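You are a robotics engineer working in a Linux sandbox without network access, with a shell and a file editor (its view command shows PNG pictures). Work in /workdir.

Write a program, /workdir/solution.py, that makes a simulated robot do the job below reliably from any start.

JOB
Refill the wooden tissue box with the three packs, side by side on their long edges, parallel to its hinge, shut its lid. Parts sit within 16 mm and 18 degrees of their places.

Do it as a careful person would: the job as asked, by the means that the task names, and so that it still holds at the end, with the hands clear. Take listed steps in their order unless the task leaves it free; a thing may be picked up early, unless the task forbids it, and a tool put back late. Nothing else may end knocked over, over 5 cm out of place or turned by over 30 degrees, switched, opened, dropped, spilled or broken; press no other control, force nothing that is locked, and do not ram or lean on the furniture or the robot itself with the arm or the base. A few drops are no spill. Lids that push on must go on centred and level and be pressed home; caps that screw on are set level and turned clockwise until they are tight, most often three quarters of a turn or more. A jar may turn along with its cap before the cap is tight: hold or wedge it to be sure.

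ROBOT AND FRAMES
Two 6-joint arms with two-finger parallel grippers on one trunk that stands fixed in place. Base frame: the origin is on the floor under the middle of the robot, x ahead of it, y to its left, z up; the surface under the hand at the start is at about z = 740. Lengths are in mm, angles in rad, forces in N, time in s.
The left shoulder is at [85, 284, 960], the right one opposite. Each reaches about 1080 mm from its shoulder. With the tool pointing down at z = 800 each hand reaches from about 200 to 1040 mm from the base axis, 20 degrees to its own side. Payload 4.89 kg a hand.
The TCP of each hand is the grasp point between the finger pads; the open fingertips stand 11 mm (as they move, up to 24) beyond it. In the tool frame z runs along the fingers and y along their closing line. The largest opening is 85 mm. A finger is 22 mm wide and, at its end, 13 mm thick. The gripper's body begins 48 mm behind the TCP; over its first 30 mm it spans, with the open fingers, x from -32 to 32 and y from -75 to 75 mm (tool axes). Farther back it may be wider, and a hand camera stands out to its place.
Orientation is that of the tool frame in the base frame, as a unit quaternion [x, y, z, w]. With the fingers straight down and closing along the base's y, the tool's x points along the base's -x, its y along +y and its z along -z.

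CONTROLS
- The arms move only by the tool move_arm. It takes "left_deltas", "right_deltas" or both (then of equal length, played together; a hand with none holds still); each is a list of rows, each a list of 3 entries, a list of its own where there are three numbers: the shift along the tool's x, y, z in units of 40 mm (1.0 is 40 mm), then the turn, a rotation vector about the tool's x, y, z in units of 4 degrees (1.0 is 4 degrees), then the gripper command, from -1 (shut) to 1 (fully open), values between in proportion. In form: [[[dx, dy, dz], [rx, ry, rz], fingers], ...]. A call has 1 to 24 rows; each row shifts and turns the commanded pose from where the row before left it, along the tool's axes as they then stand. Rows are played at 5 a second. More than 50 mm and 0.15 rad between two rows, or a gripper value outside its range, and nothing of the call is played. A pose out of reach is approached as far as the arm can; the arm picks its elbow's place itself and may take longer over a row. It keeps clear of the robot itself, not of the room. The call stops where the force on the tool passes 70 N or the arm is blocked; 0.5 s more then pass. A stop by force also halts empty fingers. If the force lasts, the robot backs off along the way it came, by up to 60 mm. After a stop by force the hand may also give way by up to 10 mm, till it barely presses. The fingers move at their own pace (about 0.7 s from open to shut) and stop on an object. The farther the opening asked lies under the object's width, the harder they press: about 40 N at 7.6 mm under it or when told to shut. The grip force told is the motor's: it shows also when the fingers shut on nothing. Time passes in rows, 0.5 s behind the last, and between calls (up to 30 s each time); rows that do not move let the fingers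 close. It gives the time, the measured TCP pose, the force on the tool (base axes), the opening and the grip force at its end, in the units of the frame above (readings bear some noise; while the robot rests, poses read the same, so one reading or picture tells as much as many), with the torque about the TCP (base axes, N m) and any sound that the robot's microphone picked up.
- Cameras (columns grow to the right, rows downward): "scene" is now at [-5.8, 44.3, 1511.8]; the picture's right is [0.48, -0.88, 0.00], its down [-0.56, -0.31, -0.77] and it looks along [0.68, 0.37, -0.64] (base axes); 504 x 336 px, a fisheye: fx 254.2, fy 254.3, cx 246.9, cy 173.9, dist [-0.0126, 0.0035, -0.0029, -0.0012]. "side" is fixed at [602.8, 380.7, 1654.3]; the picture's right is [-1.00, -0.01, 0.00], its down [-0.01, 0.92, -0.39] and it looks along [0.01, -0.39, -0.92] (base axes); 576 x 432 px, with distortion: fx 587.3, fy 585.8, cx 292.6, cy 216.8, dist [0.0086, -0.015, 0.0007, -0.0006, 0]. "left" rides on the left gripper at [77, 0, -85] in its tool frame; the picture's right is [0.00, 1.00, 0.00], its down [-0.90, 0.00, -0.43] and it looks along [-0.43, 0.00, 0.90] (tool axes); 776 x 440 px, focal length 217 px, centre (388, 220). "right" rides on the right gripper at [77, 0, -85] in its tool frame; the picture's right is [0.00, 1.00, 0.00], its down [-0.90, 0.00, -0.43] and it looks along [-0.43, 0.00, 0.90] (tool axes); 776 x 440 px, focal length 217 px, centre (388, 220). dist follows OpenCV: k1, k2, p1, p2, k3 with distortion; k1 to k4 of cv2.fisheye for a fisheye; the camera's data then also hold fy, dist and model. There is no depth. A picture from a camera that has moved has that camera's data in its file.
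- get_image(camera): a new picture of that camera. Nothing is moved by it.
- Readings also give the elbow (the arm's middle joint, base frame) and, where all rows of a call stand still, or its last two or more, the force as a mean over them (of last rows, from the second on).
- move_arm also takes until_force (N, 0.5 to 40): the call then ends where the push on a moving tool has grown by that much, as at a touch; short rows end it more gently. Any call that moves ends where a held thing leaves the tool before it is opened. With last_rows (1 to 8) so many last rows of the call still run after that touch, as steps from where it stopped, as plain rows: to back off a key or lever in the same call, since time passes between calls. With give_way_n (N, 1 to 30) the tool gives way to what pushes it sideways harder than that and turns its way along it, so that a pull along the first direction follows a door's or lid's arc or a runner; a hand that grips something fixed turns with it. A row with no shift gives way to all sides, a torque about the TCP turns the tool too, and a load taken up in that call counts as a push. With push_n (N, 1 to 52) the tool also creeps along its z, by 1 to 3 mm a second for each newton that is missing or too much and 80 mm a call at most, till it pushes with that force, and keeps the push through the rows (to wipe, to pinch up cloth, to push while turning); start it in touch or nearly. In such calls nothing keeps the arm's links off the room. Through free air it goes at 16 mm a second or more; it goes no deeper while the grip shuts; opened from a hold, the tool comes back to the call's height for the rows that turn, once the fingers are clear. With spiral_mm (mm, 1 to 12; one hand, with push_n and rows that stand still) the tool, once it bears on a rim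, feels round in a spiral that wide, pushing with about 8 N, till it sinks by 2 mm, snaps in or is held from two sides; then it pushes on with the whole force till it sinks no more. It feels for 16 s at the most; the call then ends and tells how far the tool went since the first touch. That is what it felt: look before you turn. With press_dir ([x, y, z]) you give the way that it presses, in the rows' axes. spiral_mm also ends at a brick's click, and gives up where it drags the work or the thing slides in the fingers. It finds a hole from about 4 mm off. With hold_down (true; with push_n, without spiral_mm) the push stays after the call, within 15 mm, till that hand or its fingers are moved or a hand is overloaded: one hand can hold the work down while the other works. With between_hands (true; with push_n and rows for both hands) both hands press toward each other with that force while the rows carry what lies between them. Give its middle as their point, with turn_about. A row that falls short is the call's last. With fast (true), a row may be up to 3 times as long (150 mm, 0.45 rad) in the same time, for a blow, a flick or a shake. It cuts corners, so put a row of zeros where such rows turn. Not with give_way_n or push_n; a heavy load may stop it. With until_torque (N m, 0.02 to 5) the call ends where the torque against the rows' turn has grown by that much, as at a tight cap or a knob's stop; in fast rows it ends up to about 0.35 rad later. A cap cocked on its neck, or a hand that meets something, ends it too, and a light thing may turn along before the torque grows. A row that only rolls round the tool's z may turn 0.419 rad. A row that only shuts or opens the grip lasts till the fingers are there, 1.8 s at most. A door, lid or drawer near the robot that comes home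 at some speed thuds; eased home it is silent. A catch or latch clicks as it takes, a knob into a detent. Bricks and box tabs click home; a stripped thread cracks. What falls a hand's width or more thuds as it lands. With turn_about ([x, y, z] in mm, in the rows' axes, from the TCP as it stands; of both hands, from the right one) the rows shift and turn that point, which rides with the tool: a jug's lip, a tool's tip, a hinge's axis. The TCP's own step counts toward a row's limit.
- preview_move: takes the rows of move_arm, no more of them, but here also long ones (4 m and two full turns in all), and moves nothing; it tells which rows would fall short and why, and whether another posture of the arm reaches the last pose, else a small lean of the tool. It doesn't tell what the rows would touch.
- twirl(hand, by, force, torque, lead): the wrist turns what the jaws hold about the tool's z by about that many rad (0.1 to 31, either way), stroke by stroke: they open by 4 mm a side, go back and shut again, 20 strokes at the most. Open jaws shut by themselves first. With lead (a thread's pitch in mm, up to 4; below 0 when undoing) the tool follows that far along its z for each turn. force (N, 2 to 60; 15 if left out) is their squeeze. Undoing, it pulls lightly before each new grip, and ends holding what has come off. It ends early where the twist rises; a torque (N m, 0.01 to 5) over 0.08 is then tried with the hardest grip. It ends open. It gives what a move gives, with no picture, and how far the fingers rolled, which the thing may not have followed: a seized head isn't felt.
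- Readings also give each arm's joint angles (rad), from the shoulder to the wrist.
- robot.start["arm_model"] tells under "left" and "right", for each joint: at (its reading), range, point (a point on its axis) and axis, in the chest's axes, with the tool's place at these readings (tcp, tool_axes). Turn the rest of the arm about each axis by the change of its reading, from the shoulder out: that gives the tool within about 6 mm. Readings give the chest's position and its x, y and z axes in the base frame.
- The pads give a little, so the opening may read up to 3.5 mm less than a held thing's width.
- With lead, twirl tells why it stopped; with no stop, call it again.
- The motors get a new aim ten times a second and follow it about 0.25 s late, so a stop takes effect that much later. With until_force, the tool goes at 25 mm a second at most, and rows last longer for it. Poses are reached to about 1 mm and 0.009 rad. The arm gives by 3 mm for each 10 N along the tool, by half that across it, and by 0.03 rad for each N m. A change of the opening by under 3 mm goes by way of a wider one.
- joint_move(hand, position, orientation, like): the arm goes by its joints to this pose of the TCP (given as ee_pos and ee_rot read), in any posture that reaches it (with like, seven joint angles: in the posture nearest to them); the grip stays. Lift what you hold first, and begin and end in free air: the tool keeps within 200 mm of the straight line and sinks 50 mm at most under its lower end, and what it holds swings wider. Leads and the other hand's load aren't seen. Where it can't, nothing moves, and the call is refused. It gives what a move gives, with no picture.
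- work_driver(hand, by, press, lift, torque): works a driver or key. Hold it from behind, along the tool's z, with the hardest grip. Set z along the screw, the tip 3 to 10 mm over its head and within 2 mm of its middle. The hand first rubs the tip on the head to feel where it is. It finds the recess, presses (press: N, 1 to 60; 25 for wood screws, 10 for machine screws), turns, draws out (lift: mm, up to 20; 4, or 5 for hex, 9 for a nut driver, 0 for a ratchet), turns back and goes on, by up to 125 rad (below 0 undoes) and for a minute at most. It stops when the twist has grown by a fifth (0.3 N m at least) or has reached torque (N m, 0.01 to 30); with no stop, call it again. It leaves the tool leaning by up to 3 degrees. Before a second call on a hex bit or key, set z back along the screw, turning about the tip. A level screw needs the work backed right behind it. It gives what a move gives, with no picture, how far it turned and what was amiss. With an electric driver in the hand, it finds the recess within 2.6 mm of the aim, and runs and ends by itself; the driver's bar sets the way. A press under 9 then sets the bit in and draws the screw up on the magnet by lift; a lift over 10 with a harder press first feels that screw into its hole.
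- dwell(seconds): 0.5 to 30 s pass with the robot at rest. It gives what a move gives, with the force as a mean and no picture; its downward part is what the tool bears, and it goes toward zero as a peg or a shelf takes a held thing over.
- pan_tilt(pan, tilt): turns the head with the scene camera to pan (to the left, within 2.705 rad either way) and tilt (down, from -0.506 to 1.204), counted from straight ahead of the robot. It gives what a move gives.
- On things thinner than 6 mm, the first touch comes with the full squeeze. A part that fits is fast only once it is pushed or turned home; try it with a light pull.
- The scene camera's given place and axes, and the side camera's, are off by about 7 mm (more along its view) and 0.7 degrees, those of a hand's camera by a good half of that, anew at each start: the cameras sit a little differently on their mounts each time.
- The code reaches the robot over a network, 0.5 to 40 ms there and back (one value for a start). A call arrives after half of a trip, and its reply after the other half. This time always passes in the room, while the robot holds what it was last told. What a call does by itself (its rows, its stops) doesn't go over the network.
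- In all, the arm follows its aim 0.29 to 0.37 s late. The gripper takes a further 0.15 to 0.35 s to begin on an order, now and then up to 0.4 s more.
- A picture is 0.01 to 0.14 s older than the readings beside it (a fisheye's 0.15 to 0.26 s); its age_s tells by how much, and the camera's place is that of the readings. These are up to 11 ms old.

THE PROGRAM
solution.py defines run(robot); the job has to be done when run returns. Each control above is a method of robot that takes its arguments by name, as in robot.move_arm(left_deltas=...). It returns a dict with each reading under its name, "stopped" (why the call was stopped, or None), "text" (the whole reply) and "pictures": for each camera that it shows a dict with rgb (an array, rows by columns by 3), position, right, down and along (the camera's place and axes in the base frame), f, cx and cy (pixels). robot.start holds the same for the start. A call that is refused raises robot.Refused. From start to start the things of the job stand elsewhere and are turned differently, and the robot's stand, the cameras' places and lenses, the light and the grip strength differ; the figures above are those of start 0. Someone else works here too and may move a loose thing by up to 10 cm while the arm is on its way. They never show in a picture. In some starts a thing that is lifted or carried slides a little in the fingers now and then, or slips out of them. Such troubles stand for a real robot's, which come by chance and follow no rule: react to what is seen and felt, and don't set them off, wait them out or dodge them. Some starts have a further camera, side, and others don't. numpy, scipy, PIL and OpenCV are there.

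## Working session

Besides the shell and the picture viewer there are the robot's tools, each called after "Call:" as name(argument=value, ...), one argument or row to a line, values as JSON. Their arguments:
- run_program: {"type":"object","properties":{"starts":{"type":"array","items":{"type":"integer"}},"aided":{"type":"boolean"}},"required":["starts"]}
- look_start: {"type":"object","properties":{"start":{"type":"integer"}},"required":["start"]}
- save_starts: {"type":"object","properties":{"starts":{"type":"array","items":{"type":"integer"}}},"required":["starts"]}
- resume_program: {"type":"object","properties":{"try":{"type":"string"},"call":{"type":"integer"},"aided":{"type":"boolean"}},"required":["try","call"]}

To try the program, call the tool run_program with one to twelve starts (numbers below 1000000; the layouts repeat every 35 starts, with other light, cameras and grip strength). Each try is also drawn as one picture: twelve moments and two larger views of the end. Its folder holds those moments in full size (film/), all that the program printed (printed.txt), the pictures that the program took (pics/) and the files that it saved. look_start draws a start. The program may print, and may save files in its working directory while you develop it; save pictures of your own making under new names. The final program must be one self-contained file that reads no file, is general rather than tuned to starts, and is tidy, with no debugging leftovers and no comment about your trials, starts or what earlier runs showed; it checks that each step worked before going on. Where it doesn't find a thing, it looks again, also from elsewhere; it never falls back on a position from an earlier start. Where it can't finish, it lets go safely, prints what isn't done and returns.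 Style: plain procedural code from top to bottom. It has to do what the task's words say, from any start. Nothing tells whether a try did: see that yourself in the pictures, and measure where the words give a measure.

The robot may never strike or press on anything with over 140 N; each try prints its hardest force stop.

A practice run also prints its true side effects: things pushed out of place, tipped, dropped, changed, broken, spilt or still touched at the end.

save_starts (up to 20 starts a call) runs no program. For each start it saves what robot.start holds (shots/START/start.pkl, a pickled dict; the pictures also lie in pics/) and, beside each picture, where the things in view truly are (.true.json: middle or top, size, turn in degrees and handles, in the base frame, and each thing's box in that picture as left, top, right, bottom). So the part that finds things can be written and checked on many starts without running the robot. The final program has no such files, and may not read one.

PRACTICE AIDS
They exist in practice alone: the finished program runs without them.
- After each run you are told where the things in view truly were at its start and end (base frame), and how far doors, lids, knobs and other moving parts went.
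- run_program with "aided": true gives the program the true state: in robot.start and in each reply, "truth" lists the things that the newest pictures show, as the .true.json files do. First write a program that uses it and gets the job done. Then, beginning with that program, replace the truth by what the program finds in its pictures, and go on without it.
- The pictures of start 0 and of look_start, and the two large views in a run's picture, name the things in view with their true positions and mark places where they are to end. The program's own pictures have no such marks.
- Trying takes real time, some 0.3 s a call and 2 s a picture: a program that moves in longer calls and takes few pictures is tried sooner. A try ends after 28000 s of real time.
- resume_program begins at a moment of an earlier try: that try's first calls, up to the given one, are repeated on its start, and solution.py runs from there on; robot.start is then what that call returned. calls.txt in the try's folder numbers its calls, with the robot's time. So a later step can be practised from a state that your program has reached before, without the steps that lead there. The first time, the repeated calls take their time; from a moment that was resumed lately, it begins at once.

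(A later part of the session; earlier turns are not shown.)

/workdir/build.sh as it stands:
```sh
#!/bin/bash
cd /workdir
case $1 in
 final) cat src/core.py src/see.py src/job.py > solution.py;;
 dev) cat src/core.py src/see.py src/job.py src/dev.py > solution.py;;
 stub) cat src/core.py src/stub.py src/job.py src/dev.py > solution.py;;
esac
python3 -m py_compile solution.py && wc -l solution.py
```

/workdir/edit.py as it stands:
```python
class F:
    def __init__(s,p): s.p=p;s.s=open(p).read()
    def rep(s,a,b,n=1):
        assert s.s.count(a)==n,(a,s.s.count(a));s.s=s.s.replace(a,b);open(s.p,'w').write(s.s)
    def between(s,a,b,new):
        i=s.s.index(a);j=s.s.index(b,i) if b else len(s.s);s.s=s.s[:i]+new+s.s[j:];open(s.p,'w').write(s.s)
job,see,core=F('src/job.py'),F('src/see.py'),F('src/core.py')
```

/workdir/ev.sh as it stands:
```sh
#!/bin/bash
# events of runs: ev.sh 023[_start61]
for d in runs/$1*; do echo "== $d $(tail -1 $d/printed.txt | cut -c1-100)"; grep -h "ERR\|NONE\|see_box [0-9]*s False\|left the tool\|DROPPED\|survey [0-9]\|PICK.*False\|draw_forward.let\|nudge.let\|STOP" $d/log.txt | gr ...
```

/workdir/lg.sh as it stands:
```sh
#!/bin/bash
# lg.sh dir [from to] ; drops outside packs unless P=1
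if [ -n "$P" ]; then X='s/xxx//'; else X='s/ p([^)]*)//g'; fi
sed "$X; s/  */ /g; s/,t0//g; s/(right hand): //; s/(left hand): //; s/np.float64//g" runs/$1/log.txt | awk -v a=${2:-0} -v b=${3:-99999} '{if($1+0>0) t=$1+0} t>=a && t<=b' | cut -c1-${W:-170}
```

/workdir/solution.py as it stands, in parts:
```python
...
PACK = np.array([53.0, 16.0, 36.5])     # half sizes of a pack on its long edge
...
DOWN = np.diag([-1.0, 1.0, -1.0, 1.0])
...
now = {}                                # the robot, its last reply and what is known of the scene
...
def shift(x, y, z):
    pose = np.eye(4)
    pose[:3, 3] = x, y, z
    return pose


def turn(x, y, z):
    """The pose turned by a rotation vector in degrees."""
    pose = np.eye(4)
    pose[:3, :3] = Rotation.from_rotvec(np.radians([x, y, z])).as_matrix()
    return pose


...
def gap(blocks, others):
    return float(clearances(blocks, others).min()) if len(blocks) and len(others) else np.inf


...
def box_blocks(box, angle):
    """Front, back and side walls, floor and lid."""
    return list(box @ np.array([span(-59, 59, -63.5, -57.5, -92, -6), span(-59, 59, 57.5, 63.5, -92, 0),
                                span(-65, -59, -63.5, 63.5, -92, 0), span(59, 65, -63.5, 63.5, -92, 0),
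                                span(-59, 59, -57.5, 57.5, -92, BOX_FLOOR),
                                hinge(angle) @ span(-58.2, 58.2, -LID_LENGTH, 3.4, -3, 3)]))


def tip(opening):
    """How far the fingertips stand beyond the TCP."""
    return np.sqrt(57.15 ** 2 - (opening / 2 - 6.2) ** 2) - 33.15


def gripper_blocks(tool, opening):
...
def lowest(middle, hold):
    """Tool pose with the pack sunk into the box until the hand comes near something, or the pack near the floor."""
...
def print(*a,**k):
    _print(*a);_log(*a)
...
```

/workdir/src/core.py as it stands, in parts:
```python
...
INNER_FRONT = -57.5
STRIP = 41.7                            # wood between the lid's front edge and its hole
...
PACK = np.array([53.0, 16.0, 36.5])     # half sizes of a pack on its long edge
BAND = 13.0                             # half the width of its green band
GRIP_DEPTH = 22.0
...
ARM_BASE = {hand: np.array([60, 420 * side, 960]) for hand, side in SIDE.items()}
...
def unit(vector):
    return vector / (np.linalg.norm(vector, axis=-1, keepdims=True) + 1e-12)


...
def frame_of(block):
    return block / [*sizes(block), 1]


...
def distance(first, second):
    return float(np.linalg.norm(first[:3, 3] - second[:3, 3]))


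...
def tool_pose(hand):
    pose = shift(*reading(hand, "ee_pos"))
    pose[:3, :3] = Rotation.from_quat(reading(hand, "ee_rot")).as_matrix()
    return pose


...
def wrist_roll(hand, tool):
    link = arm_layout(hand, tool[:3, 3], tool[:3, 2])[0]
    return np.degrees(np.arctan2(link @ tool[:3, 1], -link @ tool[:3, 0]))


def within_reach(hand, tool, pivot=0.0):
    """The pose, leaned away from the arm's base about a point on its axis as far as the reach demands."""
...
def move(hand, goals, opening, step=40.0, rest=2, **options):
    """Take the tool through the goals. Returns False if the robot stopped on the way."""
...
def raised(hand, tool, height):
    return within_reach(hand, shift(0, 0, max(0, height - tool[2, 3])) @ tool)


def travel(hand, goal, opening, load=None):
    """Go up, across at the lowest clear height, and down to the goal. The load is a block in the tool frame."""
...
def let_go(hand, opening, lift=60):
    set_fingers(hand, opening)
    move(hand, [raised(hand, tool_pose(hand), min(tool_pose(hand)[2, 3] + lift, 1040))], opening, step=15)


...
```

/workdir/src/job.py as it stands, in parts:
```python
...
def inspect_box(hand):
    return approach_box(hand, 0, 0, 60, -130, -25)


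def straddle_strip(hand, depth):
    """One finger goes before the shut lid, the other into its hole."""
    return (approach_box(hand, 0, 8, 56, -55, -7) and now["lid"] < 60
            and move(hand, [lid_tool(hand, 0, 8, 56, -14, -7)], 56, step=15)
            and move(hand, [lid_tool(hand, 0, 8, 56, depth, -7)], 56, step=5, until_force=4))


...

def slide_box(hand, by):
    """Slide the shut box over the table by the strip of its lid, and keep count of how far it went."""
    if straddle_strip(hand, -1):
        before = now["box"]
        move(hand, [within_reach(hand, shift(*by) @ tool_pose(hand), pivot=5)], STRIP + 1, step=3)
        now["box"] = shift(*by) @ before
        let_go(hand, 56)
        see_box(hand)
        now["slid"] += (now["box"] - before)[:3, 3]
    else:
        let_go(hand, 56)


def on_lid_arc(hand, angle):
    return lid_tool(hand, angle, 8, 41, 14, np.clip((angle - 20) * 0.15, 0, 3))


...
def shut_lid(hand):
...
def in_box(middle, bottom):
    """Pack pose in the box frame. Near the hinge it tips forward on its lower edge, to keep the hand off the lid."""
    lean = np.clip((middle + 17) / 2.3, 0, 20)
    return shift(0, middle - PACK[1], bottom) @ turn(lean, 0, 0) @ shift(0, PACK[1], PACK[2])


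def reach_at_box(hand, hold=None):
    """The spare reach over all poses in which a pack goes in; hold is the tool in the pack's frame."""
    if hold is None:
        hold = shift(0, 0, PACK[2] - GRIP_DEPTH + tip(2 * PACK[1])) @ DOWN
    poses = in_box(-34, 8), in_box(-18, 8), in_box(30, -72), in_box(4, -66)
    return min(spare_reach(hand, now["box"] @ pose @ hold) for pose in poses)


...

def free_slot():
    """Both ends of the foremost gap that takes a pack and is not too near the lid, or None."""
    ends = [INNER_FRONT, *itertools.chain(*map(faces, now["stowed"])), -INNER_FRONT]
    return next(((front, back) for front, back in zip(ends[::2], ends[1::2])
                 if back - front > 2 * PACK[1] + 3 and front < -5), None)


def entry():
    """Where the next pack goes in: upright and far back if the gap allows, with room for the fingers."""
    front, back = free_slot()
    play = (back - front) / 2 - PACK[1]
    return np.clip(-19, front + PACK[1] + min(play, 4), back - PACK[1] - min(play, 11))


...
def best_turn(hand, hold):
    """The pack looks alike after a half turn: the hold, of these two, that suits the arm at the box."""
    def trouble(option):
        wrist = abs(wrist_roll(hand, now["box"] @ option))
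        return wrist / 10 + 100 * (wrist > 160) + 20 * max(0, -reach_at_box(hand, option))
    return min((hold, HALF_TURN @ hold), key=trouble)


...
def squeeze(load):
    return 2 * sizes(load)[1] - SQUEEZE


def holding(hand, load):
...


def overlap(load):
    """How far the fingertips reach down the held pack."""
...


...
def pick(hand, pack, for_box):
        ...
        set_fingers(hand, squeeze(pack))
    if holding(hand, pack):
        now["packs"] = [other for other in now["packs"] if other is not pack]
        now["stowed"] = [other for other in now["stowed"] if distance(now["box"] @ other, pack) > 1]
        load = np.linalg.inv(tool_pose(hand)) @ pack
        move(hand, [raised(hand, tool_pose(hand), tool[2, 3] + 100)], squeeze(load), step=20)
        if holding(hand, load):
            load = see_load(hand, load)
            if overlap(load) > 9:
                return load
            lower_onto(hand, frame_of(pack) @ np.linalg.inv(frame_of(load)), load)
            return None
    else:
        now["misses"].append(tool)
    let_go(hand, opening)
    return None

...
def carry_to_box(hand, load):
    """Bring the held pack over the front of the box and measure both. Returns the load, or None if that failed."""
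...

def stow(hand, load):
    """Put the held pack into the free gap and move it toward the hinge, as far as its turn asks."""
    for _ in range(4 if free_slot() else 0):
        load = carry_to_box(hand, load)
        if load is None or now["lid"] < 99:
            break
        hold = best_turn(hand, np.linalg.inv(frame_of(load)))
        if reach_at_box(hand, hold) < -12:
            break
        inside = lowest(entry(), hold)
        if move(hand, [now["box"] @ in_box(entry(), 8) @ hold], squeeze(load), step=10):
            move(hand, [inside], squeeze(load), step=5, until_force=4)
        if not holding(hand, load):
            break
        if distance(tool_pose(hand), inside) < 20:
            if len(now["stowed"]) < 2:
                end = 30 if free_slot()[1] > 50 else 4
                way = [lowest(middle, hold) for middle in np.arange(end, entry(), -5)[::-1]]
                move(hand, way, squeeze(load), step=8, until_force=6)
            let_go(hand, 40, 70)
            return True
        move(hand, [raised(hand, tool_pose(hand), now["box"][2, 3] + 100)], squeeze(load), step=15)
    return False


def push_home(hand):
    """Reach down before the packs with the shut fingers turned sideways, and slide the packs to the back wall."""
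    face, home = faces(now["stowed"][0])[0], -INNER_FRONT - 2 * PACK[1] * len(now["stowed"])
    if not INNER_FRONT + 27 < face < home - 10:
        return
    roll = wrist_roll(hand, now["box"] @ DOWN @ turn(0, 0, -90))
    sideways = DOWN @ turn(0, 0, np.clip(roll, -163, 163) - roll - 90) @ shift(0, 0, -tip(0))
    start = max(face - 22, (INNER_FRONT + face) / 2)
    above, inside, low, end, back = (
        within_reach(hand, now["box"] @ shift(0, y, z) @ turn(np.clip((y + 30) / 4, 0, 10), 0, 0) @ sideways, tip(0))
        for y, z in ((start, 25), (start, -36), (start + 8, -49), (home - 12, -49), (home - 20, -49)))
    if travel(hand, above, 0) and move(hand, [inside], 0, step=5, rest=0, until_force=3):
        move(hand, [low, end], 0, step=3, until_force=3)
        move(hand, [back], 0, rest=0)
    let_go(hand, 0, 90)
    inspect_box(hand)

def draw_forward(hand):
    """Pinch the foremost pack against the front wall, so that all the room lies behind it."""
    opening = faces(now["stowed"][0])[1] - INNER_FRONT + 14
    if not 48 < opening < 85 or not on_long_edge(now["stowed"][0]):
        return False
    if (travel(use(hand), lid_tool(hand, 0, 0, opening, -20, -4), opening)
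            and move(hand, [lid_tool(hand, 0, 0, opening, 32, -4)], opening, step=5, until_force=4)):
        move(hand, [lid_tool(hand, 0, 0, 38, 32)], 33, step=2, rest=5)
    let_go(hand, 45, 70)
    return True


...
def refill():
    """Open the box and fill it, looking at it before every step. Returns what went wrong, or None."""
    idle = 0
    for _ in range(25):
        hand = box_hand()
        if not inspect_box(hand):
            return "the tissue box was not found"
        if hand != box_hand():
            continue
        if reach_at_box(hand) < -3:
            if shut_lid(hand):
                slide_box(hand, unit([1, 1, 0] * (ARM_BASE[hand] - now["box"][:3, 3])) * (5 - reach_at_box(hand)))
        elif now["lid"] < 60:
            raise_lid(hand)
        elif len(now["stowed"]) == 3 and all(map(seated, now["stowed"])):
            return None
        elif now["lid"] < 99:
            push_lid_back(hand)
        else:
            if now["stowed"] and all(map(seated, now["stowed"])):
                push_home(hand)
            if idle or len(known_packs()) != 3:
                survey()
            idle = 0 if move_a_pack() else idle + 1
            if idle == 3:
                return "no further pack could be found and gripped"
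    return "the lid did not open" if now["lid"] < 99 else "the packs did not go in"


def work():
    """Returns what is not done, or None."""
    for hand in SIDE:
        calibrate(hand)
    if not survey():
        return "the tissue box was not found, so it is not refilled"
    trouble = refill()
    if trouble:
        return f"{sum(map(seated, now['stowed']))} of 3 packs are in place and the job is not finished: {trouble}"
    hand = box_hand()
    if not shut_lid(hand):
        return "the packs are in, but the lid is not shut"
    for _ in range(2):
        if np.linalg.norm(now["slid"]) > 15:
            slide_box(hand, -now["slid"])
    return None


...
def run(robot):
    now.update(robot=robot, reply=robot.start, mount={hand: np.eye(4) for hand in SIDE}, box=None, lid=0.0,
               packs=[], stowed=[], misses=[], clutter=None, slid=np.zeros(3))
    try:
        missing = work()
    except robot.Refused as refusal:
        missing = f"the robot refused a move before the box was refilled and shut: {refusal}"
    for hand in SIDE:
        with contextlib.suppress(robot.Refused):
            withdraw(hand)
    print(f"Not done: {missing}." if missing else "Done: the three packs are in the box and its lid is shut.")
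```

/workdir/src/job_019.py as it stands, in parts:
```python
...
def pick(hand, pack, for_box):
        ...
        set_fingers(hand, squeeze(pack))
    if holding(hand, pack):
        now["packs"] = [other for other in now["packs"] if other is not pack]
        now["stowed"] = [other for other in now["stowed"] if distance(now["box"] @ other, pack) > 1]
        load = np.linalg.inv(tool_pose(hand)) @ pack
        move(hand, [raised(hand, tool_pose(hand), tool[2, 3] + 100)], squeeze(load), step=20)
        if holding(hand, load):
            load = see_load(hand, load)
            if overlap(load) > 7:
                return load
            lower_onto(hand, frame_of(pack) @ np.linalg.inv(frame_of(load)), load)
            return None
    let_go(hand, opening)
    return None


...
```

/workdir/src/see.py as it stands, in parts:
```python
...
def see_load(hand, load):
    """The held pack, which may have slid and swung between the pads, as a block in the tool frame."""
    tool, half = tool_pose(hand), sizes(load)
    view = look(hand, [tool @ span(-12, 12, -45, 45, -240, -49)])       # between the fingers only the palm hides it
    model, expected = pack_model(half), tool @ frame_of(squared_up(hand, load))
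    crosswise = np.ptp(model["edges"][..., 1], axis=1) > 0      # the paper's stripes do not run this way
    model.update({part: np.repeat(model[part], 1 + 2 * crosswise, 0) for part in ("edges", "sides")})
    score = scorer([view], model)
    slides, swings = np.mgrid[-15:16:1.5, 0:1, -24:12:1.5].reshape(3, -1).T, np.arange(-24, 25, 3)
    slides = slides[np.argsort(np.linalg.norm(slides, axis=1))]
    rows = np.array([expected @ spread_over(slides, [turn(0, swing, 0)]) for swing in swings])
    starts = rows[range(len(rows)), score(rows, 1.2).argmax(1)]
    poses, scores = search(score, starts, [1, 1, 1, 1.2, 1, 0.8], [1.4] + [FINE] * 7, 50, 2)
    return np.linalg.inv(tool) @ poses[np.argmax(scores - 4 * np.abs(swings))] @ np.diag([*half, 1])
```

```bash
cd /workdir && export OMP_NUM_THREADS=1 OPENBLAS_NUM_THREADS=1 && P=1 ./lg.sh 029_start83 225 275 | sed 's/ box([^)]*) lid 104.0//; s/STOP row.*changed.*/STOP/; s/ in([^)]*)//g' | cut -c1-120 | head -16; ./build.sh final; python3 - <<'E'
from solution import *
now.update(box=np.eye(4),stowed=[])
for depth in 22,14,10:
  hold=shift(0,0,PACK[2]-depth+tip(32))@DOWN
  for k in 2.3,2.0:
    import solution
    solution.in_box=lambda m,b:shift(0,m-PACK[1],b)@turn(np.clip((m+17)/k,0,20),0,0)@shift(0,PACK[1],PACK[2])
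    out=[]
    for v in -19,-10,0,10,16,22,30:
        t=lowest(v,hold);B=box_blocks(np.eye(4),104);g=gripper_blocks(t,38)
        out.append(f"{v}: z{(t@np.linalg.inv(hold)@[0,-16,-36.5,1])[2]+87.5:.0f} lid{gap(g,B[-1:]):.0f}")
    print(depth,k,out)
E
```

```text
 234.5 r pick.travel [926 -28 890] e1.7 o59.9/0.0 F0.6 p(950,24,776,75) 
 v24 see_pack 1s (950,23,778,75,h73) e1.9 all (950,23,778,75,h73)
 237.8 r pick [934 -16 859] e0.5 o60.0/0.1 F0.6 p(950,24,776,75) 
 240.5 r pick [940 -6 825] e0.6 o59.5/0.0 F1.0 p(950,24,776,75) 
 243.2 r pick.set_fingers [940 -6 826] e0.0 o32.9/37.6 F1.4 p(950,24,777,75) 
 245.3 r pick [940 -8 925] e1.0 o32.9/37.9 F0.8 p(953,25,877,76,t3) 
 v25 see_load 1s (-16,2,57,0,t18,h73) overlap 8.9 e1.5
 248.3 r lower_onto [940 -7 862] e0.8 o32.9/37.2 F1.2 p(948,24,812,76,t2) 
 251.2 r lower_onto [941 -7 826] e11.0 o32.9/37.0 F0.7 p(949,24,777,76,t2) STOP row 12 the force on the tool 
 253.5 r let_go.set_fingers [940 -8 826] e0.0 o54.5/0.2 F1.2 p(948,24,776,76) 
 255.8 r lower_onto.let_go [941 -7 906] e1.0 o54.5/0.1 F0.6 p(948,24,776,76) 
 263.0 r approach_box.travel [ 680 -260 974] e1.5 o60.4/0.1 F0.3 p(948,24,776,76) 
 v26 see_box 3s True (728,-227,832,-5) lid 104.0 in (1,6,-51,1,h73) (0,38,-51,1,h73) e1.2
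 PICK right (950,24,777,75,h73) True
 274.6 r pick.travel [930 -28 890] e2.6 o60.4/0.1 F0.6 p(948,24,776,76) 
 v27 see_pack 1s (948,23,777,76,h73) e1.6 all (948,23,777,76,h73)
1290 solution.py
22 2.3 ['-19: z20 lid3', '-10: z16 lid1', '0: z14 lid1', '10: z14 lid1', '16: z8 lid1', '22: z8 lid1', '30: z8 lid1']
22 2.0 ['-19: z20 lid3', '-10: z12 lid1', '0: z10 lid3', '10: z16 lid6', '16: z18 lid8', '22: z14 lid9', '30: z8 lid1']
14 2.3 ['-19: z12 lid3', '-10: z8 lid1', '0: z8 lid2', '10: z8 lid4', '16: z8 lid5', '22: z8 lid6', '30: z8 lid6']
14 2.0 ['-19: z12 lid3', '-10: z8 lid2', '0: z8 lid5', '10: z8 lid8', '16: z10 lid11', '22: z14 lid13', '30: z8 lid6']
10 2.3 ['-19: z8 lid4', '-10: z8 lid3', '0: z8 lid4', '10: z8 lid5', '16: z8 lid6', '22: z8 lid8', '30: z8 lid8']
10 2.0 ['-19: z8 lid4', '-10: z8 lid4', '0: z8 lid7', '10: z8 lid10', '16: z8 lid12', '22: z10 lid15', '30: z8 lid8']
```

```bash
cd /workdir && python3 - <<'E'
exec(open('edit.py').read())
core.rep("BAND = 13.0 ","BAND = 13.6 ")
see.rep("scores - 4 * np.abs(swings)","scores - 8 * np.abs(swings)")
job.rep("np.clip((middle + 17) / 2.3, 0, 20)","np.clip((middle + 17) / 2.1, 0, 20)")
job.rep("poses = in_box(-34, 8), in_box(-18, 8), in_box(30, -72), in_box(4, -66)","poses = in_box(-34, 8), in_box(-18, 8), in_box(4, -66)")
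job.rep("if overlap(load) > 9:","if overlap(load) > 7:")
job.between('def free_slot():','def entry():','''def gaps():
    """Both ends of the room before each pack in the box, and behind the last one."""
    ends = [INNER_FRONT, *itertools.chain(*map(faces, now["stowed"])), -INNER_FRONT]
    return list(zip(ends[::2], ends[1::2]))


def free_slot():
    """The foremost gap that takes a pack and is not too near the lid, or None."""
    return next(((front, back) for front, back in gaps() if back - front > 2 * PACK[1] + 3 and front < -5), None)


''')
job.between('def stow(','def draw_forward(','''def stow(hand, load):
    """Put the held pack into the free gap. All but the last move back, to let the fingers down before them."""
    for sideways in (0, 4, -4, 0) if free_slot() else ():
        load = carry_to_box(hand, load)
        if load is None or now["lid"] < 99:
            break
        hold = shift(sideways, 0, 0) @ best_turn(hand, np.linalg.inv(frame_of(load)))
        if reach_at_box(hand, hold) < -12:
            break
        inside = lowest(entry(), hold)
        if move(hand, [now["box"] @ in_box(entry(), 8) @ hold], squeeze(load), step=10):
            move(hand, [inside], squeeze(load), step=5, until_force=4)
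        if not holding(hand, load):
            break
        if distance(tool_pose(hand), inside) < 20:
            if len(now["stowed"]) < 2:
                middles = np.arange(max(4, free_slot()[0] + 48), entry(), -5)[::-1]
                move(hand, [lowest(middle, hold) for middle in middles], squeeze(load), step=8, until_force=6)
            let_go(hand, 40, 70)
            return True
        move(hand, [raised(hand, tool_pose(hand), now["box"][2, 3] + 100)], squeeze(load), step=15)
    return False


def push_home(hand):
    """Reach down into a gap with the shut fingers turned sideways, and slide the packs behind it to the back wall."""
    for index, (front, face) in enumerate(gaps()):
        home = -INNER_FRONT - 2 * PACK[1] * (len(now["stowed"]) - index)
        if front + 27 < face < home - 10:
            break
    else:
        return
    roll = wrist_roll(hand, now["box"] @ DOWN @ turn(0, 0, -90))
    sideways = DOWN @ turn(0, 0, np.clip(roll, -163, 163) - roll - 90) @ shift(0, 0, -tip(0))
    start = max(face - 22, (front + face) / 2)
    above, inside, low, end, back = (
        within_reach(hand, now["box"] @ shift(0, y, z) @ turn(np.clip((y + 30) / 4, 0, 10), 0, 0) @ sideways, tip(0))
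        for y, z in ((start, 25), (start, -36), (start + 8, -49), (home - 12, -49), (home - 20, -49)))
    if travel(hand, above, 0) and move(hand, [inside], 0, step=5, rest=0, until_force=3):
        move(hand, [low, end], 0, step=3, until_force=3)
        move(hand, [back], 0, rest=0)
    let_go(hand, 0, 90)
    inspect_box(hand)


''')
job.between('def slide_box(','def on_lid_arc(','''def slide_box(hand, place):
    """Slide the shut box over the table by the strip of its lid."""
    if straddle_strip(hand, -1):
        way = shift(*place - now["box"][:3, 3])
        move(hand, [within_reach(hand, way @ tool_pose(hand), pivot=5)], STRIP + 1, step=3, until_force=8)
        now["box"] = way @ now["box"]
    let_go(hand, 56)


''')
job.between('''        if reach_at_box(hand) < -3:''','''        elif now["lid"] < 60:''','''        if reach_at_box(hand) < (3 if now["lid"] < 60 else -3):       # the box may creep as its lid moves
            place = now["box"][:3, 3]
            now.setdefault("home", place)
            if shut_lid(hand):
                slide_box(hand, place + unit([1, 1, 0] * (ARM_BASE[hand] - place)) * (15 - reach_at_box(hand)))
''')
job.rep('''            if now["stowed"] and all(map(seated, now["stowed"])):''','''            if all(map(seated, now["stowed"])):''')
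job.rep('''        if np.linalg.norm(now["slid"]) > 15:
            slide_box(hand, -now["slid"])
''','''        if "home" in now and np.linalg.norm(now["box"][:3, 3] - now["home"]) > 15:
            slide_box(hand, now["home"])
            inspect_box(hand)
''')
job.rep("clutter=None, slid=np.zeros(3))","clutter=None)")
E
./build.sh dev
```

```text
1363 solution.py
```

Call:
run_program(
  starts=[90,88,73,98,94,95,96,97],
  aided=true,
)

```text
start 90: the program ran to its end; ended at 409 s after 140 calls; force stops 0; side effects: none; picture: runs/030_start90/film.png
truly, at the start (base frame, mm): wooden tissue box middle [852.0, -108.0, 786.0], turned -20.0 degrees; tissue pack middle [810.0, 212.0, 780.0], turned -62.0 degrees; tissue pack middle [869.0, 243.0, 780.0], turned -62.0 degrees; tissue pack middle [927.0, 274.0, 780.0], turned -62.0 degrees; red checked tea towel middle [840.0, 588.0, 759.0]; tissue box lid middle [850.0, -112.0, 829.0], turned to -0.0 degrees (shut 0.0, open 104.0); blue stock tray middle [869.0, 243.0, 748.0], turned -62.0 degrees
truly, at the end (base frame, mm): wooden tissue box middle [855.0, -96.0, 786.0], turned -18.0 degrees; tissue pack middle [857.0, -94.0, 781.0], turned 162.0 degrees; tissue pack middle [845.0, -129.0, 781.0], turned 162.0 degrees; tissue pack middle [866.0, -58.0, 781.0], turned -18.0 degrees; red checked tea towel middle [840.0, 588.0, 759.0]
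truly, parts that move: tissue box lid turns from 0 (shut) to 104 (open) degrees: -0 at the start, -0 to 104 on the way, -0 at the end
Done: the three packs are in the box and its lid is shut.

start 88: the program ran to its end; ended at 300 s after 107 calls; force stops 0; side effects: none; picture: runs/030_start88/film.png
truly, at the start (base frame, mm): wooden tissue box middle [773.0, -47.0, 786.0], turned -32.0 degrees; tissue pack middle [714.0, 259.0, 776.0], turned -15.0 degrees; tissue pack middle [829.0, 158.0, 780.0], turned 84.0 degrees; tissue pack middle [881.0, 197.0, 776.0], turned -93.0 degrees; tissue box lid middle [770.0, -51.0, 829.0], turned to -0.0 degrees (shut 0.0, open 104.0); red checked tea towel middle [740.0, 538.0, 759.0]; blue stock tray middle [757.0, 160.0, 748.0], turned -94.0 degrees
truly, at the end (base frame, mm): wooden tissue box middle [780.0, -34.0, 786.0], turned -32.0 degrees; tissue pack middle [801.0, -2.0, 781.0], turned -32.0 degrees; tissue pack middle [784.0, -35.0, 781.0], turned 148.0 degrees; tissue pack middle [760.0, -63.0, 781.0], turned -32.0 degrees; red checked tea towel middle [740.0, 538.0, 759.0]; yellow dish cloth middle [796.0, -414.0, 762.0]; bamboo linen crate middle [800.0, -440.0, 765.0], turned -90.0 degrees
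truly, parts that move: tissue box lid turns from 0 (shut) to 104 (open) degrees: -0 at the start, -0 to 104 on the way, -0 at the end
Done: the three packs are in the box and its lid is shut.

start 73: the program ran to its end; ended at 418 s after 157 calls; force stops 0; side effects: none; picture: runs/030_start73/film.png
truly, at the start (base frame, mm): wooden tissue box middle [882.0, -151.0, 786.0], turned 76.0 degrees; tissue pack middle [828.0, -16.0, 776.0], turned 151.0 degrees; tissue pack middle [905.0, 120.0, 780.0], turned -90.0 degrees; tissue pack middle [942.0, 250.0, 776.0], turned 0.0 degrees; tissue box lid middle [886.0, -152.0, 829.0], turned to -0.0 degrees (shut 0.0, open 104.0); red checked tea towel middle [890.0, 488.0, 759.0]
truly, at the end (base frame, mm): wooden tissue box middle [869.0, -150.0, 786.0], turned 75.0 degrees; tissue pack middle [829.0, -143.0, 781.0], turned -105.0 degrees; tissue pack middle [903.0, -161.0, 781.0], turned -105.0 degrees; tissue pack middle [864.0, -151.0, 781.0], turned -105.0 degrees
truly, parts that move: tissue box lid turns from 0 (shut) to 104 (open) degrees: -0 at the start, -0 to 104 on the way, -0 at the end
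Done: the three packs are in the box and its lid is shut.

start 98: the program ran to its end; ended at 426 s after 158 calls; force stops 0; side effects: none; picture: runs/030_start98/film.png
truly, at the start (base frame, mm): wooden tissue box middle [895.0, -153.0, 786.0], turned 106.0 degrees; tissue pack middle [780.0, 180.0, 776.0], turned -88.0 degrees; tissue pack middle [942.0, 206.0, 780.0], turned -100.0 degrees; tissue pack middle [873.0, 24.0, 776.0], turned 47.0 degrees; tissue box lid middle [899.0, -152.0, 829.0], turned to -0.0 degrees (shut 0.0, open 104.0); red checked tea towel middle [890.0, 538.0, 759.0]; blue stock tray middle [942.0, 206.0, 748.0], turned -100.0 degrees; yellow dish cloth middle [946.0, -414.0, 762.0]
truly, at the end (base frame, mm): wooden tissue box middle [883.0, -158.0, 786.0], turned 108.0 degrees; tissue pack middle [877.0, -160.0, 781.0], turned 108.0 degrees; tissue pack middle [914.0, -147.0, 781.0], turned -72.0 degrees; tissue pack middle [844.0, -172.0, 781.0], turned -72.0 degrees
truly, parts that move: tissue box lid turns from 0 (shut) to 104 (open) degrees: -0 at the start, -0 to 104 on the way, -0 at the end
Done: the three packs are in the box and its lid is shut.

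start 94: the program ran to its end; ended at 279 s after 104 calls; force stops 0; side effects: none; picture: runs/030_start94/film.png
truly, at the start (base frame, mm): wooden tissue box middle [868.0, -148.0, 786.0], turned -10.0 degrees; tissue pack middle [823.0, 191.0, 780.0], turned 83.0 degrees; tissue pack middle [802.0, 25.0, 776.0], turned 108.0 degrees; tissue pack middle [931.0, 187.0, 780.0], turned -90.0 degrees; red checked tea towel middle [840.0, 538.0, 759.0]; blue stock tray middle [865.0, 187.0, 748.0], turned -90.0 degrees; tissue box lid middle [867.0, -152.0, 829.0], turned to -0.0 degrees (shut 0.0, open 104.0)
truly, at the end (base frame, mm): wooden tissue box middle [867.0, -139.0, 786.0], turned -10.0 degrees; tissue pack middle [867.0, -135.0, 781.0], turned -11.0 degrees; tissue pack middle [874.0, -101.0, 781.0], turned 170.0 degrees; tissue pack middle [858.0, -173.0, 781.0], turned -9.0 degrees; red checked tea towel middle [840.0, 538.0, 759.0]
truly, parts that move: tissue box lid turns from 0 (shut) to 104 (open) degrees: -0 at the start, -0 to 104 on the way, -0 at the end
Done: the three packs are in the box and its lid is shut.

start 95: the program ran to its end; ended at 246 s after 98 calls; force stops 0; side effects: none; picture: runs/030_start95/film.png
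truly, at the start (base frame, mm): wooden tissue box middle [820.0, -170.0, 786.0], turned 56.0 degrees; tissue pack middle [722.0, 13.0, 776.0], turned -147.0 degrees; tissue pack middle [777.0, 207.0, 780.0], turned -114.0 degrees; tissue pack middle [855.0, 5.0, 776.0], turned 2.0 degrees; tissue box lid middle [823.0, -173.0, 829.0], turned to -0.0 degrees (shut 0.0, open 104.0); blue stock tray middle [777.0, 207.0, 748.0], turned -114.0 degrees; yellow dish cloth middle [846.0, -414.0, 762.0]; bamboo linen crate middle [850.0, -440.0, 765.0], turned -90.0 degrees; red checked tea towel middle [790.0, 538.0, 759.0]
truly, at the end (base frame, mm): wooden tissue box middle [809.0, -167.0, 786.0], turned 56.0 degrees; tissue pack middle [775.0, -147.0, 781.0], turned -124.0 degrees; tissue pack middle [837.0, -187.0, 781.0], turned -123.0 degrees; tissue pack middle [806.0, -165.0, 781.0], turned 57.0 degrees; red checked tea towel middle [790.0, 538.0, 759.0]; yellow dish cloth middle [846.0, -414.0, 762.0]; bamboo linen crate middle [850.0, -440.0, 765.0], turned -90.0 degrees
truly, parts that move: tissue box lid turns from 0 (shut) to 104 (open) degrees: -0 at the start, -0 to 104 on the way, -0 at the end
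Done: the three packs are in the box and its lid is shut.

start 96: the program ran to its end; ended at 334 s after 116 calls; force stops 0; side effects: none; picture: runs/030_start96/film.png
truly, at the start (base frame, mm): wooden tissue box middle [833.0, -208.0, 786.0], turned 16.0 degrees; tissue pack middle [719.0, -6.0, 776.0], turned -64.0 degrees; tissue pack middle [875.0, 104.0, 780.0], turned -104.0 degrees; tissue pack middle [939.0, 88.0, 780.0], turned -104.0 degrees; tissue box lid middle [834.0, -212.0, 829.0], turned to -0.0 degrees (shut 0.0, open 104.0); red checked tea towel middle [840.0, 438.0, 759.0]
truly, at the end (base frame, mm): wooden tissue box middle [829.0, -197.0, 786.0], turned 17.0 degrees; tissue pack middle [818.0, -159.0, 781.0], turned 17.0 degrees; tissue pack middle [828.0, -194.0, 781.0], turned -162.0 degrees; tissue pack middle [837.0, -230.0, 781.0], turned -164.0 degrees; red checked tea towel middle [840.0, 438.0, 759.0]
truly, parts that move: tissue box lid turns from 0 (shut) to 104 (open) degrees: -0 at the start, -0 to 104 on the way, -0 at the end
Done: the three packs are in the box and its lid is shut.

start 97: the program ran to its end; ended at 280 s after 105 calls; force stops 0; side effects: none; picture: runs/030_start97/film.png
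truly, at the start (base frame, mm): wooden tissue box middle [728.0, -278.0, 786.0], turned -73.0 degrees; tissue pack middle [641.0, -33.0, 776.0], turned 106.0 degrees; tissue pack middle [737.0, 48.0, 780.0], turned -98.0 degrees; tissue pack middle [947.0, -124.0, 776.0], turned -120.0 degrees; tissue box lid middle [724.0, -279.0, 829.0], turned to -0.0 degrees (shut 0.0, open 104.0); yellow dish cloth middle [796.0, -564.0, 762.0]; blue stock tray middle [778.0, 47.0, 748.0], turned -98.0 degrees; bamboo linen crate middle [800.0, -590.0, 765.0], turned -90.0 degrees; red checked tea towel middle [740.0, 388.0, 759.0]
truly, at the end (base frame, mm): wooden tissue box middle [735.0, -274.0, 786.0], turned -72.0 degrees; tissue pack middle [740.0, -271.0, 781.0], turned -72.0 degrees; tissue pack middle [772.0, -262.0, 781.0], turned 108.0 degrees; tissue pack middle [702.0, -284.0, 781.0], turned 110.0 degrees; red checked tea towel middle [740.0, 388.0, 759.0]; tissue box lid middle [730.0, -276.0, 829.0], turned to -0.0 degrees (shut 0.0, open 104.0); yellow dish cloth middle [796.0, -564.0, 762.0]; bamboo linen crate middle [800.0, -590.0, 765.0], turned -90.0 degrees
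truly, parts that move: tissue box lid turns from 0 (shut) to 104 (open) degrees: -0 at the start, -0 to 104 on the way, -0 at the end
Done: the three packs are in the box and its lid is shut.
```

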